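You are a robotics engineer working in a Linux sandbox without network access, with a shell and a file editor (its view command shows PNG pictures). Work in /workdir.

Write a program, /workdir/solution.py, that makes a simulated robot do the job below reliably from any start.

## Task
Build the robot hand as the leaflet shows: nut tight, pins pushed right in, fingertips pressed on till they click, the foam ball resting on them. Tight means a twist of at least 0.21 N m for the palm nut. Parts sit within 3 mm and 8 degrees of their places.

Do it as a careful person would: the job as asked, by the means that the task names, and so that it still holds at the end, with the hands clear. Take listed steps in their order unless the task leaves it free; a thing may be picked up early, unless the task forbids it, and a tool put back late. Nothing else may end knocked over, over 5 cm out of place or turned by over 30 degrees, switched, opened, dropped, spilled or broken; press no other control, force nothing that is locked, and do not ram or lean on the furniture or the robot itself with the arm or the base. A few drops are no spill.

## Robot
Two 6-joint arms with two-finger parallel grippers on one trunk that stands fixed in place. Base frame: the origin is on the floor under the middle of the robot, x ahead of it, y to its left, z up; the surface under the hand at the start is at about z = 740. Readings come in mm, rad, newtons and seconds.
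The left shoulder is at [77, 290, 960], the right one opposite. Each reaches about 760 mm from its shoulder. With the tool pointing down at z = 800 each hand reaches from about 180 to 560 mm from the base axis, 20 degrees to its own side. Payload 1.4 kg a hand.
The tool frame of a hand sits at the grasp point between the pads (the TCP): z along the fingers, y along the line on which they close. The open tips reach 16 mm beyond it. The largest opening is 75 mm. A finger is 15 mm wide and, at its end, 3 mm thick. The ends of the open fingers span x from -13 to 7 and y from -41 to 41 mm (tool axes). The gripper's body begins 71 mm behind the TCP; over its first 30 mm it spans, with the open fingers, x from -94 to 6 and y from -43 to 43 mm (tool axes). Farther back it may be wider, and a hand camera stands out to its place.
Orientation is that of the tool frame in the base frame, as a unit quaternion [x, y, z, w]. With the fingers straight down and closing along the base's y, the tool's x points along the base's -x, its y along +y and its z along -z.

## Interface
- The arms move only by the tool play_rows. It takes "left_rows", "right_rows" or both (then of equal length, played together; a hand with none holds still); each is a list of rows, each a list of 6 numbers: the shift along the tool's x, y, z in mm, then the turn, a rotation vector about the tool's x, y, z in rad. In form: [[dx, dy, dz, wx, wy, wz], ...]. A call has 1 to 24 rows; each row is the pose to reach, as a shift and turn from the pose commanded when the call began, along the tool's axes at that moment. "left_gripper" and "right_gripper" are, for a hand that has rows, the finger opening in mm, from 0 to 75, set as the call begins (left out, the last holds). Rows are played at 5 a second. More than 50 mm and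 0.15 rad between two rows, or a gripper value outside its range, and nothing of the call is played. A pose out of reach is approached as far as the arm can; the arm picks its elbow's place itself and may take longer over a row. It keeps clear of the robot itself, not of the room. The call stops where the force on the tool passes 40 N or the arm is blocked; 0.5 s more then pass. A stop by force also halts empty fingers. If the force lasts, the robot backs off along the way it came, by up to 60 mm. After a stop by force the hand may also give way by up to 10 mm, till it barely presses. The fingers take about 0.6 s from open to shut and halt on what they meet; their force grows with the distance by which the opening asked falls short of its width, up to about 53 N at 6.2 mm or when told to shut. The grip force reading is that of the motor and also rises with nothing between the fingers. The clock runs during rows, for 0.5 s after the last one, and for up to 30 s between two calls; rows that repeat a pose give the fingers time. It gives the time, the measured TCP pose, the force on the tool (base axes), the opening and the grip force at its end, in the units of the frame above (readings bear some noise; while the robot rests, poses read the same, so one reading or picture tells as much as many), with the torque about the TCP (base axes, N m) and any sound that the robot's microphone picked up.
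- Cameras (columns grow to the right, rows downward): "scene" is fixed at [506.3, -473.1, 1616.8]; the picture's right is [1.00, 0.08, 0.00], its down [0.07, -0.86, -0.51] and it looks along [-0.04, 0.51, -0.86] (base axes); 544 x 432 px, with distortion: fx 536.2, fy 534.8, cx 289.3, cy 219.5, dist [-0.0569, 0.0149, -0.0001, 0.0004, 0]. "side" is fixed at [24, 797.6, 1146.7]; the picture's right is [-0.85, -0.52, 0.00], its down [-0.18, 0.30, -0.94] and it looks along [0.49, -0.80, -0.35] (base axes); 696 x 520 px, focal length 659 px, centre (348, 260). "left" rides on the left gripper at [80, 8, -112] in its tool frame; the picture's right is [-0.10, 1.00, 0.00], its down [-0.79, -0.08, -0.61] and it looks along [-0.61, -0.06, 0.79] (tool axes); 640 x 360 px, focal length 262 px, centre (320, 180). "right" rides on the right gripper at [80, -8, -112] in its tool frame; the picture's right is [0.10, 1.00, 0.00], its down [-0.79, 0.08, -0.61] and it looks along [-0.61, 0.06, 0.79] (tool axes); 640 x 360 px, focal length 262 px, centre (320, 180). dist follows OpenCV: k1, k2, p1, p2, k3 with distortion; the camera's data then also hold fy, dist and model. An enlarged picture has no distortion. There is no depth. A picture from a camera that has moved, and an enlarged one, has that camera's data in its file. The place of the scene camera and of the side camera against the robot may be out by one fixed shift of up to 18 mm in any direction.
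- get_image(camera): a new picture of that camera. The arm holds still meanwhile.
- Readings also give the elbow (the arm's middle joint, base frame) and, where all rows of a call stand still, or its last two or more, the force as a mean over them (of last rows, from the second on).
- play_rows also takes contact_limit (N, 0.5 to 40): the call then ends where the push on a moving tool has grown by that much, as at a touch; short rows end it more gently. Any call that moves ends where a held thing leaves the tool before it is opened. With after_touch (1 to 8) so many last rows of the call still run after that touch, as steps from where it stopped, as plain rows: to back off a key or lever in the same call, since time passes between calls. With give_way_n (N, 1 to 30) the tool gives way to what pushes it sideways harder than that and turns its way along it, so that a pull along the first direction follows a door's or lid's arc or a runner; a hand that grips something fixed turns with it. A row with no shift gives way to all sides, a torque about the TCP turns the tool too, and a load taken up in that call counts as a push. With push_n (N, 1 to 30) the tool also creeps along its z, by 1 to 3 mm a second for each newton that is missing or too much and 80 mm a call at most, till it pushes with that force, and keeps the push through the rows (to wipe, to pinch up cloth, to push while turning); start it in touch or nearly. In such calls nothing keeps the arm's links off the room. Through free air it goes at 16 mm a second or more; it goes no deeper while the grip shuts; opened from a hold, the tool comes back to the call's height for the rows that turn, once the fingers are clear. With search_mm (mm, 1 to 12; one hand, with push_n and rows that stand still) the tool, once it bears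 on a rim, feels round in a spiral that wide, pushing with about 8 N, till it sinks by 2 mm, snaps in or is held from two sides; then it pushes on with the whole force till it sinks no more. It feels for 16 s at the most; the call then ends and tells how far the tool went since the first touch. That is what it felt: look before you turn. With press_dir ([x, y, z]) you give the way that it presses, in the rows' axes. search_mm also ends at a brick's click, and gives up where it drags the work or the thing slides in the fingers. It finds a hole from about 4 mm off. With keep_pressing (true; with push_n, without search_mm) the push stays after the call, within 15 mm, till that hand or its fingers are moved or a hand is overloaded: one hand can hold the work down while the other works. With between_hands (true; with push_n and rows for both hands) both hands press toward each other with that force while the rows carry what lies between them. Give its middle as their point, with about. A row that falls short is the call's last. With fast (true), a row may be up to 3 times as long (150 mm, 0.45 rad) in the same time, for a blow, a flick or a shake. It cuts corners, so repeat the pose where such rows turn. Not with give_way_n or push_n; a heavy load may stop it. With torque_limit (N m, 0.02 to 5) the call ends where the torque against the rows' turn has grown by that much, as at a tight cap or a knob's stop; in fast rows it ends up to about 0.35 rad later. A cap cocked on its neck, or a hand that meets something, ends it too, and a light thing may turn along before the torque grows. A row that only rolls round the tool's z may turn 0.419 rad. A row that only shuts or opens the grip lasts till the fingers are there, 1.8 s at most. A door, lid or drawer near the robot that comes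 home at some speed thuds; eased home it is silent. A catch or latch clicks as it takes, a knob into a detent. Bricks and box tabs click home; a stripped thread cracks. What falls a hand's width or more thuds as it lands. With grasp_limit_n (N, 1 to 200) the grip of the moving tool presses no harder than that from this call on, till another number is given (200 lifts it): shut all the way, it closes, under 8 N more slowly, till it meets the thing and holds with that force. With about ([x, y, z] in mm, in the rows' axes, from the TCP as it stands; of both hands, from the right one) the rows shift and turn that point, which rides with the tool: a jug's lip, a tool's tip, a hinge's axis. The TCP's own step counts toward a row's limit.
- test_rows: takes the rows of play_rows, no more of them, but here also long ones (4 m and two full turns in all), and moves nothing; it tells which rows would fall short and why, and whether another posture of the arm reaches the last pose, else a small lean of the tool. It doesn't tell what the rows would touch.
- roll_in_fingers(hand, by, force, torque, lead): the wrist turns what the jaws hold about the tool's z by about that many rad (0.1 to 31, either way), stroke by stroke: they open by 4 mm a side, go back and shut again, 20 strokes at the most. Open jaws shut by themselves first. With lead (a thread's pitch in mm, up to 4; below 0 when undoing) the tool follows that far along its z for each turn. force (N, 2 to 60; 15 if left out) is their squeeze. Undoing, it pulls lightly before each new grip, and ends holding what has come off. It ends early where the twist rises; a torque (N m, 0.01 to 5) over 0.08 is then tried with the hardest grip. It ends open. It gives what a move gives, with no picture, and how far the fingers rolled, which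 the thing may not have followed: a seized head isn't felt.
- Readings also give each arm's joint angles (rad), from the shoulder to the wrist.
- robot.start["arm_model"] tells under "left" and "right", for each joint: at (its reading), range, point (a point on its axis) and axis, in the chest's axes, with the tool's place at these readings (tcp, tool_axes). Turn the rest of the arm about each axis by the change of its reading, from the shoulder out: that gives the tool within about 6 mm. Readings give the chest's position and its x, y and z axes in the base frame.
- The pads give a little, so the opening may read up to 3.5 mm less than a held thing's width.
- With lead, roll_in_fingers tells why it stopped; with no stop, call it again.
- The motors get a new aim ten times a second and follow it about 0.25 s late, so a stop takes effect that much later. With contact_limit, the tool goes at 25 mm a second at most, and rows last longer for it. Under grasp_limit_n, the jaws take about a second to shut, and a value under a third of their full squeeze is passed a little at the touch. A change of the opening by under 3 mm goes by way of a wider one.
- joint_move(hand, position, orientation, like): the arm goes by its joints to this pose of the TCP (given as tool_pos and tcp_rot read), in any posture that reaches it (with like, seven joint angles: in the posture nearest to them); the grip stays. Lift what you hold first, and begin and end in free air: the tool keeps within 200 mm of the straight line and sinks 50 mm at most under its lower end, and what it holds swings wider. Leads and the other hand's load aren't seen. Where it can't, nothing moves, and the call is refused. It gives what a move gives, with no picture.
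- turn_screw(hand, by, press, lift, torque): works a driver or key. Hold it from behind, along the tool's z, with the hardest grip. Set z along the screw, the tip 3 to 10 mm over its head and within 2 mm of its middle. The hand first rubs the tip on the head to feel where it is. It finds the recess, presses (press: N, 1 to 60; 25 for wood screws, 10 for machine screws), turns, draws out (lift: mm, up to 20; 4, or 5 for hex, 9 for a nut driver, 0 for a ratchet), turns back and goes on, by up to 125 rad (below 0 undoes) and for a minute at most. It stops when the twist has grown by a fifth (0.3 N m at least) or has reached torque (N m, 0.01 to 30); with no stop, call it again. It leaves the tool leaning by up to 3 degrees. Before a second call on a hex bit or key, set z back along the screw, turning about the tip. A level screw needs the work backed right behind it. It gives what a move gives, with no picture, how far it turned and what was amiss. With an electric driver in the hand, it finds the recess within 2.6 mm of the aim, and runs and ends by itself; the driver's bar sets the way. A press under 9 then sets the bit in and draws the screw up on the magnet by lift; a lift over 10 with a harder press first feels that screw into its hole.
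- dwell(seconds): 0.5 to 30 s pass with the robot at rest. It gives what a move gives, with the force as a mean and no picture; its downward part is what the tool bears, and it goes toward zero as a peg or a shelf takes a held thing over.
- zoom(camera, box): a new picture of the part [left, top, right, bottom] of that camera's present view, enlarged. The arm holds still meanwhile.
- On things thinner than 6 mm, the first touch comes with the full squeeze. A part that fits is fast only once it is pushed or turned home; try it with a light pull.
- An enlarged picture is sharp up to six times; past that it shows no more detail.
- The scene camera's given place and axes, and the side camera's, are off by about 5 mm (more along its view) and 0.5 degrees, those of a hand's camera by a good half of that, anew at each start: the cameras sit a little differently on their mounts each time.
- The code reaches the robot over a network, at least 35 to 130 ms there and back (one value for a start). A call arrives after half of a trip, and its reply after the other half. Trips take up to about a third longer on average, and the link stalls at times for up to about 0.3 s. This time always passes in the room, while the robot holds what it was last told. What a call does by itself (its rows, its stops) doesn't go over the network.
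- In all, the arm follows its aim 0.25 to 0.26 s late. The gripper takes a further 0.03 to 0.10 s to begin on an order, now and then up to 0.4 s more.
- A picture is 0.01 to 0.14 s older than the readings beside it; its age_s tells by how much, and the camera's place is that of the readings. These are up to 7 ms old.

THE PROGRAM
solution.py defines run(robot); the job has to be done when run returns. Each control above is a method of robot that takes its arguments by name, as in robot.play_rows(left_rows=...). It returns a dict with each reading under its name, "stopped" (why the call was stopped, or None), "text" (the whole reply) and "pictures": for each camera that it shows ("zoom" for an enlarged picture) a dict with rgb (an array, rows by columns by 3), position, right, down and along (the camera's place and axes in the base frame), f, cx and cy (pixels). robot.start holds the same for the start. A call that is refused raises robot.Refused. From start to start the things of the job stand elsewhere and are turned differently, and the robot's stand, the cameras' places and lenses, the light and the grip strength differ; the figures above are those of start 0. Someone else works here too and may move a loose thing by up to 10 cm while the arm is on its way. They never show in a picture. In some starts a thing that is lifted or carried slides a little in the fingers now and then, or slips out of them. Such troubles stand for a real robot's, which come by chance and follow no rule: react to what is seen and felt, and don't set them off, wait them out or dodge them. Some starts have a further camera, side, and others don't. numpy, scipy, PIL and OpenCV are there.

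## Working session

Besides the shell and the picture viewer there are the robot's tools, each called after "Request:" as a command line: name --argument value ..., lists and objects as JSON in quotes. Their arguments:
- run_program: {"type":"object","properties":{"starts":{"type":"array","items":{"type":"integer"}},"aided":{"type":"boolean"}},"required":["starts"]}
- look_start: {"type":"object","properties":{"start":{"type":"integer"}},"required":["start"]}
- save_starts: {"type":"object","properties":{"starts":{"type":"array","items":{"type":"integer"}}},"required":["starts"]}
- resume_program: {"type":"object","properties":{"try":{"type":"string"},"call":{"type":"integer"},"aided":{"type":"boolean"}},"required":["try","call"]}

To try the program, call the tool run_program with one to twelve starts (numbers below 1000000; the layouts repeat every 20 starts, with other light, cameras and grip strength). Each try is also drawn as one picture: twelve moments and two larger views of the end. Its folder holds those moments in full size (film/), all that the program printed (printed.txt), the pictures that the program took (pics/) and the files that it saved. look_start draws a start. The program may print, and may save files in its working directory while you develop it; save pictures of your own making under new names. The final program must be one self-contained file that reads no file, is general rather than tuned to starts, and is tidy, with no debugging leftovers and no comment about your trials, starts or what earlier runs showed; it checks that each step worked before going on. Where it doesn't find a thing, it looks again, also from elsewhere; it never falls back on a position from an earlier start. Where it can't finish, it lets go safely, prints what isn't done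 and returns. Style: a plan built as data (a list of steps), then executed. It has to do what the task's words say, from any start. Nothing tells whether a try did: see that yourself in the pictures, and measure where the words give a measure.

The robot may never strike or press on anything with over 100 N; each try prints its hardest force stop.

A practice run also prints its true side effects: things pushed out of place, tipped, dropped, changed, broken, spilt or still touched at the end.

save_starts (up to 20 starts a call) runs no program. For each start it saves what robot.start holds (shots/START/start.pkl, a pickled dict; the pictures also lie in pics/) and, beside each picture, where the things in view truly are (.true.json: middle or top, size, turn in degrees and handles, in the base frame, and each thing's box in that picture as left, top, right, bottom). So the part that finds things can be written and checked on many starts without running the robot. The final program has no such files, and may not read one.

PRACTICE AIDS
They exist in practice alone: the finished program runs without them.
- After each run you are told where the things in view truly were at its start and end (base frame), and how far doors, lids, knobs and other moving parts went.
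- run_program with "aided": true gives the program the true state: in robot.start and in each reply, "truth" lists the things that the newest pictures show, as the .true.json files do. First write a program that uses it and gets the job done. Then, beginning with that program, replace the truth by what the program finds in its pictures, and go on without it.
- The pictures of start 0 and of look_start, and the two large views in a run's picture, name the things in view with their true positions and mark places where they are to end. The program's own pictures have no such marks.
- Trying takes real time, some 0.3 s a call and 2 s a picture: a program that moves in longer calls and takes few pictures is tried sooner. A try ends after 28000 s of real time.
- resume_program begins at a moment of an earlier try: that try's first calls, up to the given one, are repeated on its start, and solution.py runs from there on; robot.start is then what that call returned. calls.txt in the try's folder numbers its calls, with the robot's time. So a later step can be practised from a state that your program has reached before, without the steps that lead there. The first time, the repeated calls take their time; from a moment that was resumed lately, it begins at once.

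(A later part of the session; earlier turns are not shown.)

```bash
        in_hand = [(arm, Grasp(inv(arm.grip.T), arm.width + 1, 0)) for arm in self.arms if arm.held is part]
        if in_hand:
            take, leave = None, Site(in_hand, poses, EZ * HOVER, cloud).best(0)
        else:
            _, take, leave = transfer(self.source(part), Site(self.ways(part.kind.grasps), poses, EZ * HOVER, cloud))
        if not leave:
            raise Setback(f"no way to put the {part.kind.name} aside")
        if take:
            self.pick(part, take)
        self.put_down(leave)

    def fetch(self, part, target):
        """Picks a part up in a grasp that suits target(), if need be by way of a stop on the table."""
        for _ in range(4):
            source, seat = self.source(part), target(part)
            cost, take, leave = transfer(source, seat)
            if cost > 1.5 and part.kind is not FINGER:
                stops = self.stops(part)
                detour, first, stop = relay(source, seat, stops)
                if detour + 0.8 < cost:
                    self.pick(part, first)
                    self.put_down(stop)
                    continue
            if take:
                self.pick(part, take)
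                return leave
        self.shunned = []
        raise Setback(f"no grasp takes the {part.kind.name} to its place")

    def check_grip(self, arm):
        """Measures how the part sits between the jaws; it may have slid or turned there."""
        part = arm.held
        part.T = arm.T @ arm.grip.T
        view = arm.look(part.centre, part.kind.radius + 8)
        for shifts, turns, reach in ((0.5, 1.5, 2.5), (5, 15, 12)):
            prior = Fit(part.T, arm.grip.doubt + doubt(arm.grip.T, shift(z=9), (shifts, 0.2, shifts), (0.5, turns, 0.5)))
            guesses = spun(part.T, carry(arm.T, 9 * EZ), arm.T[:3, 1], range(-24, 25, 6))
            fit = self.bench.measure(arm, view, [part], prior, reach, guesses)
            if reach < 3 or fit.score > best.score + 0.06:
                best = fit
        if best.score < GOOD - 0.1:
            raise Setback(f"the {part.kind.name} does not sit right in the jaws")
        part.T, arm.grip = best.T, Fit(inv(arm.T) @ best.T, best.doubt)

    def aim(self, arm, host, seat):
        """Measures the held part and its seat from close by; gives the part's pose at home."""
        self.check_grip(arm)
        part = arm.held
        mouth = carry(host.T @ seat @ shift(z=part.kind.depth / 2), part.kind.middle * (part.kind is not FINGER))
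        view = arm.look(mouth, min(part.kind.radius + 25, 50))
        prior = Fit(host.T, doubt(host.T, shift(*mouth), 0.7, 0.3))
        if host.kind is FINGER:
            prior.doubt += doubt(host.T, host.T @ shift(z=14), 0.2, (0.7, 1, 0.5))
        group = [host, *(p for p in self.bench.body if p is not host and host.kind is not FINGER)]
        fit = self.bench.measure(arm, view, group, prior)
        return nearest_like(part.kind, (fit.T if fit.score > GOOD - 0.05 else host.T) @ seat, part.T)

    def insert(self, hold, host, seat, pushes):
        """Brings the held part before its seat and pushes it in gently; gives the tool's pose at home."""
        arm, kind = hold.arm, hold.arm.held.kind
        self.travel(arm, hold.T @ shift(z=kind.depth + 30) @ inv(arm.grip.T))
        arm.retreat, arm.clear = arm.goal, hold.opening
        for nudge in (0, 0, 1.5, -1.5):
            self.check_grip(arm)
            self.locate(arm, 6)
            home = nearest_like(kind, host.T @ seat, arm.held.T)
            arm.settle(home @ shift(z=kind.depth + 13) @ inv(arm.grip.T), 1.5, 8)
            home = self.aim(arm, host, seat)
            out = home[:3, 2]
            tool = shift(*nudge * np.cross(arm.T[:3, 1], out)) @ home @ inv(arm.grip.T)
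            arm.settle(shift(*out * (kind.depth + 4)) @ tool, 0.8, 4)
            arm.glide(tool, 2, load=NO_LOAD)
            for push in pushes:
                arm.glide(tool, rows=3, load=wrench(-out * push))
                if (arm.T - tool)[:3, 3] @ out < kind.caught:
                    return tool
            arm.glide(shift(*out * (kind.depth + 20)) @ tool, 6, load=wrench(EZ * kind.weight))
        self.shunned.append(self.way)
        raise Setback(f"the {kind.name} does not go in")

    def screw(self, arm, nut, height):
        """Turns the nut down, stroke by stroke, till it takes a twist of TIGHT more than running free."""
        axis, tool = shift(*nut.T[:3, 3]), shift(z=-height) @ arm.goal

        def at(angle, rise):
            return shift(z=rise) @ axis @ turn(EZ * angle) @ inv(axis) @ tool

        def twist():
            return arm.reply[f"{arm.side}_torque"][2]

        def end(way, angle=0.0):
            while arm.slack(at(angle + way, 4)) > 0.08 and room(arm, gripper(36), at(angle + way, 0), cloud) > 12:
                angle += way
            return angle

        cloud, idle = self.bench.cloud(*self.bench.built), []
        first, last = end(8 * DEG), end(-8 * DEG)
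        for _ in range(int(1.6 * THREAD / PITCH * 2 * np.pi / max(first - last, 1)) + 2):
            middle = (first + last) / 2
            angle = heading((arm.T @ inv(at(middle, 0)))[:3, 0]) + middle
            arm.follow([at(a, height + 0.5) for a in np.linspace(angle, first, int(abs(first - angle) / 0.14) + 2)])
            arm.settle(arm.goal, 1.5)
            arm.set_jaws(0)
            stroke = np.linspace(first, last, int((first - last) / 0.14) + 2)
            heights = np.maximum(height - (first - stroke) * PITCH / (2 * np.pi), 0)
            arm.follow([at(a, h) for a, h in zip(stroke, heights)], wrench(-EZ * 2), torque_limit=0.2)
            height, free = heights[-1], np.median(idle or [0.05])
            if arm.reply["stopped"] or twist() > free + 0.1:
                for _ in range(12):
                    if twist() > free + TIGHT:
                        return
                    further = axis @ turn(-EZ * 3 * DEG) @ inv(axis) @ arm.goal
                    if arm.slack(further) > 0.02:
                        arm.follow([further] * 2)
            else:
                idle.append(twist())
            arm.follow([arm.T], NO_LOAD)
            arm.set_jaws(36)
        raise Setback("the nut does not get tight")
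EOF
cat > src/j_plan.py <<'EOF'


# ---------------------------------------------------------------- where to build

ROUND = [turn(EZ * k * THIRD) for k in range(3)]
CUP, DECK, PALM, CRADLE = shift(23, 0, 30), shift(z=72), shift(z=7.2), shift(z=102)
SOCKET, EYELET = shift(53, 0, 7.2), shift(53, -14.5, 21) @ QUARTER @ FLAT


def site_costs(handler, places, yaws):
    """How awkward the job is with the wrist base at each place and yaw, and which parts are in the way there."""
    bench, arms = handler.bench, handler.arms
    decks = np.array([standing(*place, yaw) @ DECK for place in places for yaw in yaws])
    hand = np.vstack([PLATE.skin, *(carry(third @ SOCKET, FINGER.skin) for third in ROUND)])
    hull = gripper(40).skin(16)

    def seating(options, seat, out):
        cramped = [gripper(g.width + 9).distance(carry(inv(seat @ g.tool), hand)).min() < 2 for g in options]
        homes = np.array([decks @ third @ seat for third in ROUND])
        table = efforts(list(product(arms, options)), homes, homes[..., :3, :3] @ out)
        return np.where(np.tile(cramped, len(arms))[:, None, None], np.inf, table)

    def picking(part):
        radius, height = (72, 115) if part.kind in (MOTOR, PLATE, NUT) else (84, 200)
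        source = handler.source(part)
        table = np.full((len(source.ways), len(places)), np.inf)
        for way, k in np.argwhere(source.efforts < 1):
            if k % 3 == 0 or part.kind.fold < 24:
                points = carry(source.poses[k] @ source.ways[way][1].tool, hull)
                clear = cdist(places, points[points[:, 2] < TABLE + height, :2]).min(1) > radius
                table[way, clear] = np.minimum(table[way, clear], max(source.efforts[way, k], source.cost(way)))
        table[:, cdist(places, carry(part.T, part.kind.skin)[:, :2]).min(1) < 76] = np.inf
        return table

    sockets = seating(FINGER.grasps, SOCKET, 54 * EZ)
    fingers = np.array([(np.repeat(picking(f), len(yaws), 1)[:, None] + sockets).min(0) for f in bench.sort(FINGER)])
    costs = np.min([fingers[order, range(3)].sum(0) for order in permutations(range(3))], axis=0)
    costs += seating(PIN.grasps, EYELET, 58 * EZ).min(0).sum(0)
    costs += np.minimum(seating(CLAMPS, EYELET, HOVER * EX).min(0), 3).sum(0) / 2
    strokes = efforts([(arm, NUT.grasps[0]) for arm in arms], decks[::len(yaws), None] @ PALM @ NUT.turns, (HOVER + 10) * EZ)
    sweep = np.isfinite(strokes).sum(2).max(0)
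    blocked = {p: np.isinf(picking(p).min(0)) for p in bench.parts if p.kind not in (BASE, FINGER)}
    extra = np.where(sweep > 8, 0.15 * np.maximum(15 - sweep, 0), np.inf) + 0.2 * sum(blocked.values())
    return costs.reshape(len(places), -1) + extra[:, None], blocked


# ---------------------------------------------------------------- the job

@dataclass(eq=False)
class Step:
    """An action of the Builder. Most concern a named part of a kind, which has its seat on a named host."""
    text: str
    action: callable
    name: str = None
    kind: Kind = None
    host: str = None
    seat: np.ndarray = None
    pushes: tuple = (2.0, 4.0)


class Builder(Handler):
    ATTEMPTS = 7

    def __init__(self, robot, plan):
        super().__init__(robot)
        self.todo, self.named = list(plan), {}

    def home(self, step):
        return self.named[step.host].T @ step.seat

    def wake(self, step):
        for arm in self.arms:
            arm.find_camera()
        view = self.overview()
        fit = find(view, BASE, BASE.rests, height=12)
        if fit.score > FOUND:
            self.scene = view.T = shift(z=TABLE - fit.T[2, 3]) @ view.T
        self.bench.discover(view, KINDS)
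        self.bench.chart(view)

    def take_bearings(self, step):
        self.muster([BASE])
        base = self.named[BASE.name] = self.bench.base
        base.T = standing(*base.centre[:2], heading(base.T[:3, 0]))
        for arm in sorted(self.arms, key=lambda a: a not in self.out):
            self.calibrate(arm)

    def count_parts(self, step):
        self.muster(KINDS)

    def set_base(self, step):
        """Stands the wrist base where both arms can work all round it, and clears that place first."""
        self.muster(KINDS)
        bench, base = self.bench, self.bench.base
        places = GRID[::7, ::7][bench.margin[::7, ::7] > 78]
        places = np.vstack([base.T[:2, 3], places[(places[:, 0] > 300) & (np.linalg.norm(places, axis=1) < 600)]])
        yaws = heading(base.T[:3, 0]) + np.arange(0, THIRD, 10 * DEG)
        costs, blocked = site_costs(self, places, yaws)
        costs += 0.001 * np.linalg.norm(places - places[0], axis=1)[:, None]
        costs[0, 0] -= 0.4
        place, yaw = np.unravel_index(costs.argmin(), costs.shape)
        site, fixtures = standing(*places[place], yaws[yaw]), bench.fixtures
        bench.fixtures = np.vstack([fixtures, balls(carry(site, Shape().round((82, 0), (82, 190)).skin(12)), 2)])
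        try:
            for part in (p for p in blocked if blocked[p][place]):
                self.put_aside(part)
        finally:
            bench.fixtures = fixtures
        if place or yaw:
            self.put_down(self.fetch(base, lambda _: Site(self.ways(BASE.grasps), site @ BASE.turns, EZ * HOVER, bench.cloud(base))))

    def target(self, step, part):
        home, kind = self.home(step), step.kind
        return Site(self.ways(kind.grasps), home @ kind.turns, home[:3, 2] * (kind.depth + 30), self.bench.cloud(part))

    def choose(self, step):
        """The loose part for a step that leaves good ones for the like steps to come."""
        self.muster([step.kind])
        parts = self.bench.sort(step.kind)
        steps = [s for s in self.todo if s.kind is step.kind and s.action is step.action]
        costs = np.array([[transfer(source, self.target(s, part))[0] for s in steps]
                          for part, source in zip(parts, map(self.source, parts))])
        costs = np.minimum(costs, 9) * np.r_[1.01, np.ones(len(steps) - 1)]
        return parts[min(permutations(range(len(parts))), key=lambda order: costs[order, range(len(steps))].sum())[0]]

    def mount(self, step):
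        """Puts a part in its seat, and looks whether it is there."""
        if step.name not in self.named:
            part = self.choose(step)
            hold = self.fetch(part, partial(self.target, step))
            arm, tool = hold.arm, self.insert(hold, self.named[step.host], step.seat, step.pushes)
            part.T, part.built, arm.held, self.named[step.name] = arm.T @ arm.grip.T, True, None, part
            if step.kind is TIP:
                self.click(arm, tool)
            arm.back_off()
        if self.offset(step) > step.kind.caught + 1:
            self.named.pop(step.name).built = False
            raise Setback(f"the {step.name} is not in its seat")

    def offset(self, step):
        part = self.named[step.name]
        return self.inspect((self.out or self.arms)[0], part, nearest_like(part.kind, self.home(step), part.T))

    def click(self, arm, tool):
        for push in range(6, 31, 3):
            arm.glide(tool, rows=2, load=wrench(-EZ * push))
            if "click" in arm.reply["text"]:
                return

    def tighten(self, step):
        nut = self.named[step.name]
        source = self.source(nut, NUT.grasps[:1])
        ways = [way for way in range(len(source.ways)) if source.best(way)]
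        if not ways:
            raise Setback("no hand gets at the nut")
        hold = source.best(max(ways, key=lambda way: np.isfinite(source.efforts[way]).sum()))
        self.reach_for(nut, replace(hold, opening=36))
        self.screw(hold.arm, nut, max((inv(self.home(step)) @ nut.T)[2, 3], 0))
        hold.arm.retreat = shift(z=HOVER - 15) @ hold.arm.T
        hold.arm.back_off()
        if self.offset(step) > 1.5:
            raise Setback("the nut is not down on the plate")

    def clamp(self, step):
        """Squeezes a pin right in, with one jaw on its head and one behind its socket."""
        pin = self.named[step.name]
        site = Site(self.ways(CLAMPS), self.home(step)[None], EZ * HOVER, self.bench.cloud(pin))
        hold = site.best(min(range(len(site.ways)), key=site.cost))
        if hold:
            self.reach_for(pin, replace(hold, opening=75))
            hold.arm.set_jaws(0, 25)
            hold.arm.back_off()
        if self.offset(step) > 1.2:
            raise Setback(f"the {step.name} is not right in")

    def withdraw(self, step):
        for arm in self.arms:
            self.park(arm)

    def recover(self, setback):
        """Gets the hands clear and empty, and looks for what has gone astray."""
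        for arm in self.arms:
            if arm.held and arm.width < 4:
                setback, arm.held = Astray("dropped", arm.held), None
                setback.part.T = arm.T
            arm.back_off()
        if isinstance(setback, Astray) and setback.part.built:
            self.search(self.bench.rediscover, setback.part.centre)
        elif isinstance(setback, Astray):
            self.bench.parts.remove(setback.part)
            self.muster([setback.part.kind], setback.part.centre)
        for arm in self.arms:
            if arm.held:
                self.put_aside(arm.held)

    def work(self):
        """Does the steps in turn, each again after a setback; gives the last setback if one cannot be done."""
        setback, attempts = None, 0
        while self.todo and attempts < self.ATTEMPTS:
            try:
                if setback:
                    self.recover(setback)
                self.todo[0].action(self, self.todo[0])
                self.todo, self.shunned, setback, attempts = self.todo[1:], [], None, 0
            except (Setback, self.robot.Refused) as error:
                print(f"{self.todo[0].text}: {error}")
                setback, attempts = error, attempts + 1
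        return setback


def make_plan():
    def mounting(name, kind, host, seat, **more):
        return Step(f"put the {name} on the {host}", Builder.mount, name, kind, host, seat, **more)

    thirds = list(zip(("first", "second", "third"), ROUND))
    nut = mounting(NUT.name, NUT, PLATE.name, PALM)
    pins = [mounting(f"{nth} pin", PIN, PLATE.name, third @ EYELET, pushes=(1.0, 2.5)) for nth, third in thirds]
    return [
        Step("look over the table", Builder.wake),
        Step("take the arms' bearings", Builder.take_bearings),
        Step("count the parts", Builder.count_parts),
        Step("stand the wrist base within reach", Builder.set_base),
        Step("take the arms' bearings there", Builder.take_bearings),
        *(mounting(f"{nth} motor", MOTOR, BASE.name, third @ CUP) for nth, third in thirds),
        mounting(PLATE.name, PLATE, BASE.name, DECK),
        nut,
        replace(nut, text="tighten the palm nut", action=Builder.tighten),
        *(mounting(f"{nth} finger", FINGER, PLATE.name, third @ SOCKET) for nth, third in thirds),
        *(s for pin in pins for s in (pin, replace(pin, text=f"push the {pin.name} right in", action=Builder.clamp))),
        *(mounting(f"{nth} fingertip", TIP, f"{nth} finger", PEG) for nth, _ in thirds),
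        mounting(BALL.name, BALL, PLATE.name, CRADLE, pushes=(0.7,)),
        Step("take the hands away", Builder.withdraw),
    ]


def run(robot):
    builder = Builder(robot, make_plan())
    setback = builder.work()
    if builder.todo:
        for action in (builder.recover, builder.withdraw):
            with suppress(Setback, robot.Refused):
                action(setback)
        print("Not done: " + "; ".join(step.text for step in builder.todo))
    else:
        print("The hand is built.")
EOF
python - <<'EOF'
s=open('/workdir/src/a_geometry.py').read()
s=s.replace("from copy import copy\nfrom dataclasses import dataclass\nfrom functools import cached_property\nfrom itertools import permutations\n","from contextlib import suppress\nfrom copy import copy\nfrom dataclasses import dataclass, replace\nfrom functools import cached_property, partial\nfrom itertools import permutations, product\n").replace("from scipy.spatial.transform","from scipy.spatial.distance import cdist\nfrom scipy.spatial.transform")
open('/workdir/src/a_geometry.py','w').write(s)
s=open('/workdir/src/e_arm.py').read()
s=s.replace('''def wrench(''','''class Astray(Setback):
    """A part is not where it should be."""

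    def __init__(self, text, part):
        super().__init__(text)
        self.part = part


def wrench(''')
s=s.replace('''        self.held, self.grip, self.load = None, None, NO_LOAD
''','''        self.held, self.grip, self.load = None, None, NO_LOAD
        self.retreat, self.clear = None, 75.0
''')
s=s.replace('''    def sweep(''','''    def back_off(self):
        """Leaves close quarters for the pose of retreat; with no part held, eases off and opens first."""
        if self.retreat is not None:
            if not self.held:
                self.lead = np.zeros(6)
                self.follow([self.T] * 3, NO_LOAD)
                self.set_jaws(self.clear)
            retreat, self.retreat = self.retreat, None
            self.glide(retreat, load=wrench(EZ * self.held.kind.weight) if self.held else NO_LOAD)

    def sweep(''')
s=s.replace("self.sent, self.goal, self.lead, self.opening = self.read, self.T, np.zeros(6), 75.0","self.sent, self.goal, self.lead = self.read, self.T, np.zeros(6)").replace("self.opening = options[","options[")
open('/workdir/src/e_arm.py','w').write(s)
s=open('/workdir/src/g_reach.py').read()
s=s.replace("def relay(source, target, stops, extra):","def relay(source, target, stops):").replace("bounds = extra + sum(","bounds = sum(").replace(" + extra[k]","")
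open('/workdir/src/g_reach.py','w').write(s)
EOF
```

```text
(no output)
```

```bash
cd /workdir && ls -la . src tools && wc -l src/*.py tools/*.py && cat src/a_geometry.py src/b_shapes.py src/c_parts.py
```

```text
.:
total 124
drwxr-xr-x  9 agent agent  4096 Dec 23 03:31 .
drwxr-xr-x 22 root  root   4096 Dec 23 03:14 ..
-rw-r--r--  1 agent agent 83688 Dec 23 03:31 kin.pkl
drwxr-xr-x  2 agent agent  4096 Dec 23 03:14 pics
drwxr-xr-x 35 agent agent  4096 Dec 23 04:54 runs
drwxr-xr-x 22 agent agent  4096 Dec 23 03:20 shots
-rw-r--r--  1 agent agent   641 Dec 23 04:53 solution.py
drwxr-xr-x  2 agent agent  4096 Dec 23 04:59 src
drwxr-xr-x  3 agent agent  4096 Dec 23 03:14 start0
drwxr-xr-x  3 agent agent  4096 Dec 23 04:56 tools
drwxr-xr-x  2 agent agent  4096 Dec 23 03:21 v

src:
total 108
drwxr-xr-x 2 agent agent  4096 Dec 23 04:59 .
drwxr-xr-x 9 agent agent  4096 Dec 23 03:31 ..
-rw-r--r-- 1 agent agent  5939 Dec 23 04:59 a_geometry.py
-rw-r--r-- 1 agent agent  6608 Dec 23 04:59 b_shapes.py
-rw-r--r-- 1 agent agent  7829 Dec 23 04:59 c_parts.py
-rw-r--r-- 1 agent agent 11468 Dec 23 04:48 d_fit.py
-rw-r--r-- 1 agent agent  8774 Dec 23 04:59 e_arm.py
-rw-r--r-- 1 agent agent  3650 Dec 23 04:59 f_find.py
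-rw-r--r-- 1 agent agent  6457 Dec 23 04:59 g_reach.py
-rw-r--r-- 1 agent agent  6773 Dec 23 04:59 h_bench.py
-rw-r--r-- 1 agent agent 17874 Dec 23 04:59 i_work.py
-rw-r--r-- 1 agent agent 11585 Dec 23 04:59 j_plan.py

tools:
total 60
drwxr-xr-x 3 agent agent 4096 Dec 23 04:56 .
drwxr-xr-x 9 agent agent 4096 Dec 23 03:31 ..
drwxr-xr-x 2 agent agent 4096 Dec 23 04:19 __pycache__
-rw-r--r-- 1 agent agent 2270 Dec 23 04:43 col.py
-rw-r--r-- 1 agent agent 3593 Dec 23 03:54 dev.py
-rw-r--r-- 1 agent agent  187 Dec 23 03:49 devlib.py
-rw-r--r-- 1 agent agent 1908 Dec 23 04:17 feas.py
-rw-r--r-- 1 agent agent 1657 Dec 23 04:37 fit2.py
-rw-r--r-- 1 agent agent 4442 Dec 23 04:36 model_fit.py
-rw-r--r-- 1 agent agent  574 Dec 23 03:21 mont.py
-rw-r--r-- 1 agent agent 2583 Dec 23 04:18 put.py
-rw-r--r-- 1 agent agent 1826 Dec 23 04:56 t2.py
-rw-r--r-- 1 agent agent  648 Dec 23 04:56 t3.py
-rw-r--r-- 1 agent agent 1084 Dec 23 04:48 t_find.py
   161 src/a_geometry.py
   143 src/b_shapes.py
   162 src/c_parts.py
   218 src/d_fit.py
   188 src/e_arm.py
    72 src/f_find.py
   146 src/g_reach.py
   153 src/h_bench.py
   358 src/i_work.py
   245 src/j_plan.py
    31 tools/col.py
    63 tools/dev.py
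     4 tools/devlib.py
    26 tools/feas.py
    23 tools/fit2.py
    74 tools/model_fit.py
    12 tools/mont.py
    39 tools/put.py
    23 tools/t2.py
     8 tools/t3.py
    17 tools/t_find.py
  2166 total
"""Builds the robot hand of the leaflet: motors, palm plate, nut, fingers, pins, fingertips, ball.

Every part has a small solid model. Its edges are fitted to the pictures, so that the held part and
its seat are measured by the same hand camera, and the arm's own errors drop out.
Lengths are in mm, angles in rad, poses are 4 x 4 matrices.
"""
from contextlib import suppress
from copy import copy
from dataclasses import dataclass, replace
from functools import cached_property, partial
from itertools import permutations, product

import cv2
import numpy as np
from scipy.optimize import least_squares
from scipy.spatial import ConvexHull
from scipy.spatial.distance import cdist
from scipy.spatial.transform import Rotation

TABLE = 740.0
DEG = np.pi / 180
THIRD = 2 * np.pi / 3
EX, EY, EZ = np.eye(3)


# ---------------------------------------------------------------- poses

def unit(v):
    v = np.asarray(v, float)
    return v / np.maximum(np.linalg.norm(v, axis=-1, keepdims=True), 1e-12)


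def pose(rotation, position=(0, 0, 0)):
    T = np.eye(4)
    T[:3, :3], T[:3, 3] = rotation, position
    return T


def shift(x=0.0, y=0.0, z=0.0):
    return pose(np.eye(3), (x, y, z))


def turn(rotvec):
    return pose(cv2.Rodrigues(np.asarray(rotvec, float))[0])


def inv(T):
    return pose(T[:3, :3].T, -T[:3, :3].T @ T[:3, 3])


def carry(T, points):
    return np.asarray(points, float) @ T[:3, :3].T + T[:3, 3]


def from_row(row):
    return shift(*row[:3]) @ turn(row[3:])


def to_row(T):
    return np.r_[T[:3, 3], Rotation.from_matrix(T[:3, :3]).as_rotvec()]


def gap(A, B):
    """Distance and angle between two poses."""
    row = to_row(inv(A) @ B)
    return np.linalg.norm(row[:3]), np.linalg.norm(row[3:])


def blend(A, B, share):
    return A @ from_row(share * to_row(inv(A) @ B))


def heading(v):
    return np.arctan2(v[1], v[0])


def wrap(angle, period=2 * np.pi):
    return (angle + period / 2) % period - period / 2


def angle_between(a, b):
    return np.arccos(np.clip(unit(a) @ unit(b), -1, 1))


def swing(a, b):
    """The least turn that takes direction a to direction b."""
    return turn(unit(np.cross(a, b)) * angle_between(a, b))


def standing(x, y, yaw=0.0, z=TABLE):
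    return shift(x, y, z) @ turn(EZ * yaw)


# ---------------------------------------------------------------- arm kinematics

class Chain:
    """The six joints of an arm: a turret, three pitch joints, a side swing and a roll."""
    USED = [0, 1, 3, 4, 5, 6]

    def __init__(self, model, chest):
        self.rest = np.array(model["at"])[self.USED]
        self.low, self.high = np.array(model["range"])[self.USED].T
        self.points = np.array(model["point"])[self.USED] + chest
        self.axes = unit(np.array(model["axis"])[self.USED])
        axes = Rotation.from_matrix(np.array(model["tool_axes"]).T).as_matrix()
        self.tool = pose(axes, np.array(model["tcp"]) + chest)
        wrist = self.points[5] + self.axes[5] * ((self.points[4] - self.points[5]) @ self.axes[5])
        self.wrist = carry(inv(self.tool), wrist)
        self.foot = self.points[0, :2]
        self.offset = np.linalg.norm(self.points[1, :2] - self.foot)
        self.upper, self.fore, self.drop = np.linalg.norm(np.diff([*self.points[1:4], wrist], axis=0), axis=1)
        self.zero = self._angles(self.tool[None])[0]
        nudged = np.array([self.forward(self.rest + 0.01 * e) for e in np.eye(6)])
        self.sign = np.sign(np.diag(self._angles(nudged) - self.zero))

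    def links(self, q):
        """How far each link has moved from its rest pose."""
        T, moved = np.eye(4), []
        for point, axis, angle in zip(self.points, self.axes, q - self.rest):
            R = cv2.Rodrigues(axis * angle)[0]
            T = T @ pose(R, point - R @ point)
            moved.append(T)
        return moved

    def forward(self, q):
        return self.links(q)[-1] @ self.tool

    def jacobian(self, q, point=(0, 0, 0)):
        """The shift (m) and turn of a point of the tool for a turn of each joint, in the base's axes."""
        links = np.array(self.links(q))
        axes = np.einsum("jab,jb->ja", links[:, :3, :3], self.axes)
        points = np.einsum("jab,jb->ja", links[:, :3, :3], self.points) + links[:, :3, 3]
        return np.c_[np.cross(axes, carry(links[-1] @ self.tool, point) - points) / 1000, axes].T

    def _angles(self, T):
        x, z = T[:, :3, 0], T[:, :3, 2]
        wrist = T[:, :3, :3] @ self.wrist + T[:, :3, 3]
        flat = wrist[:, :2] - self.foot
        out = np.c_[unit(flat), np.zeros(len(T))]
        side = np.cross(EZ, out)
        pitch = np.arctan2((z * out).sum(1), -z[:, 2])
        lean = np.arcsin(np.clip((z * side).sum(1), -1, 1))
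        inward = -(out * np.cos(pitch)[:, None] + EZ * np.sin(pitch)[:, None])
        roll = np.arctan2((np.cross(inward, x) * z).sum(1), (inward * x).sum(1))
        r = np.linalg.norm(flat, axis=1) - self.offset - self.drop * np.sin(pitch)
        h = wrist[:, 2] - self.points[1, 2] + self.drop * np.cos(pitch)
        cosine = (r * r + h * h - self.upper ** 2 - self.fore ** 2) / (2 * self.upper * self.fore)
        elbow = np.where(np.abs(cosine) < 0.997, np.arccos(np.clip(cosine, -1, 1)), np.nan)
        shoulder = np.arctan2(r, h) - np.arctan2(self.fore * np.sin(elbow), self.upper + self.fore * np.cos(elbow))
        return np.c_[np.arctan2(flat[:, 1], flat[:, 0]), shoulder, elbow, -pitch - shoulder - elbow, lean, roll]

    def inverse(self, T):
        """Joint angles for one pose or many; NaN where the arm is too short."""
        q = self.rest + self.sign * (self._angles(np.reshape(T, (-1, 4, 4))) - self.zero)
        return q.reshape(np.shape(T)[:-2] + (6,))

    def slack(self, q):
        """The least angle that any joint has left; below zero it is out of reach."""
        room = np.minimum(q - self.low, self.high - q)
        room[..., 2] -= 0.25
        return np.nan_to_num(room.min(-1), nan=-1.0)


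# ---------------------------------------------------------------- solid models

EYE = np.eye(4)


def spread(length):
    """Shares of a length, about one to the millimetre."""
    count = max(2, round(length))
    return (np.arange(count) + 0.5) / count


def circle(radius, z, angles):
    return np.c_[radius * np.cos(angles), radius * np.sin(angles), np.full(len(angles), float(z))]


def corners(xs, ys, zs):
    return np.array([(x, y, z) for x in xs for y in ys for z in zs], float)


class Shape:
    """Convex solids, edges (point, tangent), flanks (centre, axis, radius, slope) and globes (centre, radius)."""

    def __init__(self):
        self.solids, self.edges, self.flanks, self.globes = [], [], [], []

    def solid(self, points):
        points = np.asarray(points, float)
        planes = np.unique(ConvexHull(points).equations.round(4), axis=0)
        self.solids.append((planes, points))
        return self

    def line(self, *points, closed=False):
        points = np.array(points + points[:closed], float)
            along = a + np.outer(spread(np.linalg.norm(b - a)), b - a)
            self.edges.append(np.c_[along, np.tile(unit(b - a), (len(along), 1))])
        return self

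    def rings(self, *rings):
        for radius, z in rings:
            angles = 2 * np.pi * spread(2 * np.pi * radius)
            self.edges.append(np.c_[circle(radius, z, angles), circle(1, 0, angles + np.pi / 2)])
        return self

    def flank(self, *profile):
        for (r0, z0), (r1, z1) in zip(profile, profile[1:]):
            self.flanks.append(np.array([(0, 0, z0 + s * (z1 - z0), *EZ, r0 + s * (r1 - r0), (r1 - r0) / (z1 - z0))
                                         for s in spread(np.hypot(r1 - r0, z1 - z0))]))
        return self

    def round(self, *profile, sides=14):
        return self.solid(np.vstack([circle(r, z, 2 * np.pi * np.arange(sides) / sides) for r, z in profile]))

    def lathe(self, *profile):
        return self.round(*profile).flank(*profile)

    def globe(self, radius, z):
        self.globes.append((EZ * z, radius))
        angles = np.linspace(-1.4, 1.4, 7)
        return self.round(*zip(radius * np.cos(angles), z + radius * np.sin(angles)))

    def tube(self, inner, outer, bottom, top, sides=12):
        for k in range(sides):
            angles = 2 * np.pi * np.array([k - 0.05, k + 1.05]) / sides
            self.solid(np.vstack([circle(r, z, angles) for r in (inner * 1.045, outer) for z in (bottom, top)]))
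        return self

    def add(self, other, T=EYE, swell=0.0):
        R = T[:3, :3]
        for planes, points in other.solids:
            normals = planes[:, :3] @ R.T
            self.solids.append((np.c_[normals, planes[:, 3] - swell - normals @ T[:3, 3]], carry(T, points)))
        self.edges += [np.c_[carry(T, e[:, :3]), e[:, 3:] @ R.T] for e in other.edges]
        self.flanks += [np.c_[carry(T, f[:, :3]), f[:, 3:6] @ R.T, f[:, 6:]] for f in other.flanks]
        self.globes += [(carry(T, centre), radius) for centre, radius in other.globes]
        return self

    def around(self, other, count=3):
        for k in range(count):
            self.add(other, turn(EZ * 2 * np.pi * k / count))
        return self

    def points(self):
        return np.vstack([points for _, points in self.solids])

    def skin(self, grain=4.0):
        """Points about a grain apart all over the solids."""
        found = [self.points()]
        for _, points in self.solids:
            for a, b, c in points[ConvexHull(points).simplices]:
                count = 1 + int(1.5 * np.linalg.norm([b - a, c - a, c - b], axis=1).max() / grain)
                u, v = np.array(np.triu_indices(count + 1)) / count
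                found.append(np.outer(u, a) + np.outer(v - u, b) + np.outer(1 - v, c))
        found = np.vstack(found)
        found = found[np.unique(np.round(found / grain).astype(int) @ (1, 1000, 1000000), return_index=True)[1]]
        return found[self.distance(found) > -1]

    def _planes(self):
        sizes = [len(planes) for planes, _ in self.solids]
        return np.vstack([planes for planes, _ in self.solids]).astype(np.float32), np.cumsum([0] + sizes[:-1])

    def distance(self, points):
        """A lower bound of each point's distance from the solids; below zero inside."""
        planes, starts = self._planes()
        heights = np.asarray(points, np.float32) @ planes[:, :3].T + planes[:, 3]
        return np.maximum.reduceat(heights, starts, axis=-1).min(-1)

    def hides(self, points, eye, swell=-0.15):
        """Which of the points the solids hide from the eye."""
        if not self.solids or not len(points):
            return np.zeros(len(points), bool)
        planes, starts = self._planes()
        near = points.astype(np.float32) @ planes[:, :3].T + (planes[:, 3] - swell)
        far = (planes[:, :3] @ eye + planes[:, 3] - swell).astype(np.float32)
        with np.errstate(divide="ignore", invalid="ignore"):
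            cut = near / (near - far)
        enter = np.where(near > 0, np.where(far > 0, 2, cut), 0)
        leave = np.where((far > 0) & (near <= 0), cut, 1)
        return (np.maximum.reduceat(enter, starts, axis=1) < np.minimum.reduceat(leave, starts, axis=1)).any(1)

    def outline(self, eye):
        """Points, tangents and curve numbers of all edges and silhouettes, hidden ones too."""
        curves = list(self.edges)
        for flank in self.flanks:
            centre, axis, radius, slope = flank[:, :3], flank[:, 3:6], flank[:, 6:7], flank[:, 7:]
            height = ((eye - centre) * axis).sum(1, keepdims=True)
            toward = eye - centre - height * axis
            cosine = (radius + slope * height) / np.maximum(np.linalg.norm(toward, axis=1, keepdims=True), 1e-6)
            sine, toward = np.sqrt(np.maximum(1 - cosine ** 2, 0)), unit(toward)
            across = np.cross(axis, toward)
            both = []
            for side in (1, -1):
                out = cosine * toward + side * sine * across
                both.append(np.c_[centre + radius * out, side * unit(axis + slope * out)][sine[:, 0] > 0])
            curves.append(np.vstack(both))
        for centre, radius in self.globes:
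            rise = radius ** 2 / max(np.linalg.norm(eye - centre), radius + 1)
            rim = Shape().rings((np.sqrt(radius ** 2 - rise ** 2), rise))
            curves += Shape().add(rim, shift(*centre) @ swing(EZ, eye - centre)).edges
        stack = np.vstack(curves)
        return stack[:, :3], stack[:, 3:], np.repeat(np.arange(len(curves)), [len(c) for c in curves])


# ---------------------------------------------------------------- the parts and the gripper

DOWN = pose(np.diag([-1.0, 1, -1]))
QUARTER, FLAT = turn(EZ * 90 * DEG), turn(-EY * 90 * DEG)
JAW_TIP = 14.9
PEG = shift(-29.25, 0, 84.75)
GREEN, LIGHT, DARK, BLUE, RED, ORANGE, BRASS, WOOD, KNOWN = range(9)


def base_shape():
    cup = Shape().tube(13.2, 16.5, 30, 46).rings((13.2, 46), (16.5, 46.9), (16.5, 30)).flank((16.5, 30), (16.5, 46.9))
    shape = Shape().round((61, 0), (61, 12), sides=24).rings((61, 11.5), (61, 1.3))
    shape.round((45.85, 12), (45.85, 27.8), (43.7, 30), sides=24).flank((45.85, 12), (45.85, 27.8))
    shape.rings((45.85, 12), (45.85, 27.8)).around(Shape().add(cup, shift(23)))
    shape.around(Shape().add(Shape().rings((1.12, 13.5)), turn(EZ * 30 * DEG) @ shift(54)), 6)
    return shape.lathe((4, 30), (4, 91.7)).rings((2.96, 92.9))


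def motor_shape():
    shape = Shape().lathe((13, 0.55), (13, 41.35)).lathe((2.95, 42.1), (2.95, 47.7), (1.8, 49))
    return shape.rings((13, 0.55), (13.27, 20.8), (13.27, 27), (13, 29.8), (13, 41.35), (2.95, 42.1), (1.8, 49))


def plate_shape():
    half, thick, top = 14.5, 7.2, 30.8
    arm = Shape().solid(corners((0, 67), (-half, half), (0, thick))).solid(corners((39, 67), (-half, half), (thick, top)))
    for z in (0, thick):
        arm.line((11, -half, z), (67, -half, z), (67, half, z), (11, half, z))
    for x, y, _ in corners((39, 67), (-half, half), (0,)):
        arm.line((x, y, thick), (x, y, top))
    for box in (((39, 67), (-half, half), (top,)), ((43.7, 62.3), (-7.35, 7.35), (top,))):
        arm.line(*corners(*box)[[0, 1, 3, 2]], closed=True)
    arm.add(Shape().rings((3.9, thick)), shift(23)).add(Shape().rings((3.7, half)), shift(53, 0, 21) @ turn(EX * 90 * DEG))
    return Shape().around(arm).rings((4.35, thick))


def nut_shape():
    return Shape().lathe((14, 3), (14, 13.5)).round((8, 0), (8, 3)).rings((14, 3), (13.9, 13.5), (4.3, 14))


def finger_shape():
    outline = np.array([(7, 0), (7, 25.4), (22.85, 54.5), (-21.5, 84.75), (-37.5, 84.75), (-37.5, 76.9),
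                        (6.4, 50.55), (-7, 24.3), (-7, 0)])
    faces = [np.insert(outline, 1, y, axis=1) for y in (-7.03, 7.03)]
    shape = Shape().line(*faces[0], closed=True).line(*faces[1], closed=True)
    for a, b in zip(*faces):
        shape.line(a, b)
    for link in ([0, 1, 7, 8], [1, 2, 6, 7], [2, 3, 4, 5, 6]):
        shape.solid(np.vstack([face[link] for face in faces]))
    shape.add(Shape().lathe((3, 0), (3, 8.3), (2, 9.3)).rings((3, 0), (3, 8.3), (2, 9.3)), PEG)
    return shape.add(Shape().rings((6.1, -7.3), (6.1, 7.3)), shift(12.9, 0, 52.7) @ turn(EX * 90 * DEG))


def pin_shape():
    ends = [circle(9.06, z, (30 + 60 * np.arange(6)) * DEG) for z in (0.15, 15.82)]
    shape = Shape().solid(np.vstack(ends)).line(*ends[0], closed=True).line(*ends[1], closed=True)
    for a, b in zip(*ends):
        shape.line(a, b)
    return shape.round((1.5, -28), (3, -26), (3, 0)).flank((2.8, -26), (2.8, 0)).rings((2.5, -26.1))


def jaw_shape():
    inner = [(5.49, 0, JAW_TIP), (5.8, 0, 0.8), (6.03, 3.22, -51.4)]
    outer = [(5.49, 2.97, JAW_TIP), (5.99, 7.56, -12.4), (6.07, 21.63, -46.1)]
    rear = [(-6.18, 0, JAW_TIP), (-26.7, 0.5, -9.4), (-45.6, 2.1, -29.4)]
    shape = Shape().line(*outer).line(outer[0], inner[0], *rear)
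    shape.solid(inner[:2] + outer[:2] + rear[:2] + [(-6.18, 2.97, JAW_TIP), (-26.7, 6, -9.4)])
    shape.solid(inner[1:] + outer[1:] + rear[1:] + [(-45.6, 14, -29.4), (-26.7, 6, -9.4), (-45.6, 21.6, -51.4)])
    return shape.solid([rear[2], (-45.6, 14, -29.4), inner[2], outer[2], *corners((-94, 6), (3.3, 21.6), (-62, -71))])


JAW, MIRROR = jaw_shape(), np.diag([1.0, -1, 1, 1])


def jaws(opening):
    return Shape().add(JAW, shift(0, opening / 2)).add(JAW, shift(0, -opening / 2) @ MIRROR)


def gripper(opening):
    """The jaws, their body, the camera on its stick and the wrist."""
    shape = jaws(opening).solid(corners((-94, 6), (-44, 44), (-101, -71)))
    shape.solid(corners((68, 106), (-22, 22), (-141, -103))).solid(corners((-5, 80), (-16, 16), (-135, -113)))
    return shape.add(Shape().round((42, -101), (42, -200), sides=8), shift(-44))


@dataclass(eq=False)
class Grasp:
    """The tool's pose in the part's frame, the part's width there, and how little the grasp is liked."""
    tool: np.ndarray
    width: float
    cost: float


def grasps(place, width, leans=(0, 15, 30, 45, 60, -15, -30, -45), cost=0.0):
    """Grasps from above a place, leaning about the jaws' line; the jaws' lowest corner is level with it."""
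    found = []
    for lean in np.array(leans) * DEG:
        rise = 5.9 * (np.cos(lean) + abs(np.sin(lean)))
        tool = place @ shift(z=rise) @ turn(-EY * lean) @ DOWN @ shift(z=5.9 - JAW_TIP)
        found.append(Grasp(tool, width, cost + lean ** 2))
    return found


def either_way(place, width):
    return grasps(place, width) + grasps(place @ turn(EZ * np.pi), width)


@dataclass(eq=False)
class Kind:
    """A sort of part.

    colours: the least share of each; gloss: the share that may mirror the table; fold: its symmetry about z.
    It enters its seat along its own -z, meets it depth mm from home and is in it at caught mm from home.
    rests: the ways in which it can lie on the table, the usual one first.
    """
    name: str
    shape: Shape
    colours: dict
    grasps: list
    count: int = 1
    fold: int = 24
    depth: float = 0.0
    caught: float = 3.0
    gloss: float = 0.0
    rests: tuple = (EYE,)
    squeeze: float = 200.0
    weight: float = 0.0

    def __post_init__(self):
        points = self.shape.points()
        self.middle = (points.min(0) + points.max(0)) / 2 * (1 if self.fold == 1 else EZ)
        self.radius = np.linalg.norm(points - self.middle, axis=1).max()
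        self.turns = np.array([turn(EZ * 2 * np.pi * k / self.fold) for k in range(self.fold)])
        self.skin = self.shape.skin()

    def resting(self, rest, place, step):
        """The poses that look different, a step of yaw apart, with the middle over a place on the table."""
        period = 2 * np.pi / self.fold if abs(rest[2, 2]) > 0.9 else 2 * np.pi
        centred = shift(*-carry(rest, self.middle)[:2]) @ rest
        return [standing(*place[:2], yaw) @ centred for yaw in np.arange(0, period - 0.01 if period > 1 else 0.01, step)]


BASE = Kind("wrist base", base_shape(), {LIGHT: 0.1, DARK: 0.15},
            [g for k in range(6) for g in grasps(shift(z=60) @ turn(EZ * k * 20 * DEG), 8, (0, 15, 30, 45))],
            fold=3, gloss=0.1, weight=13)
MOTOR = Kind("motor", motor_shape(), {LIGHT: 0.01, DARK: 0, BLUE: 0.04}, grasps(shift(z=21), 26),
             count=3, depth=17, gloss=0.25, rests=(EYE, shift(z=13) @ FLAT), weight=1)
PLATE = Kind("palm plate", plate_shape(), {LIGHT: 0.4}, either_way(shift(53, 0, 11) @ QUARTER, 28),
             fold=3, depth=21, gloss=0.3, weight=2)
NUT = Kind("palm nut", nut_shape(), {BRASS: 0.6}, grasps(shift(z=3), 28), depth=14, caught=10.5)
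FINGER = Kind("finger", finger_shape(), {BLUE: 0.9}, either_way(shift(z=52), 14),
              count=3, fold=1, depth=24, rests=(shift(z=7.3) @ turn(-EY * 3 * DEG),))
PIN = Kind("pin", pin_shape(), {RED: 0.4}, either_way(inv(FLAT) @ shift(-9, 0, -5.5), 18.1),
           count=3, fold=6, depth=28, caught=14, rests=(shift(z=7.9) @ FLAT,))
TIP = Kind("fingertip", Shape().lathe((8, 0), (8, 12.3)).globe(8, 12.3).rings((8, 0)), {ORANGE: 0.6},
           grasps(shift(z=3), 16), count=3, depth=9.3, caught=5.5, rests=(EYE, shift(z=8) @ FLAT))
BALL = Kind("foam ball", Shape().globe(24.9, 25), {LIGHT: 0.85}, grasps(shift(z=16), 50), depth=9, caught=5, squeeze=8)
KINDS = (BASE, PLATE, FINGER, BALL, MOTOR, NUT, PIN, TIP)
CLAMPS = either_way(inv(FLAT) @ shift(5, 0, -5) @ QUARTER, 45)
HOLDER = Shape().solid(corners((-13, 13), (-13, 13), (-1, 21)))
```

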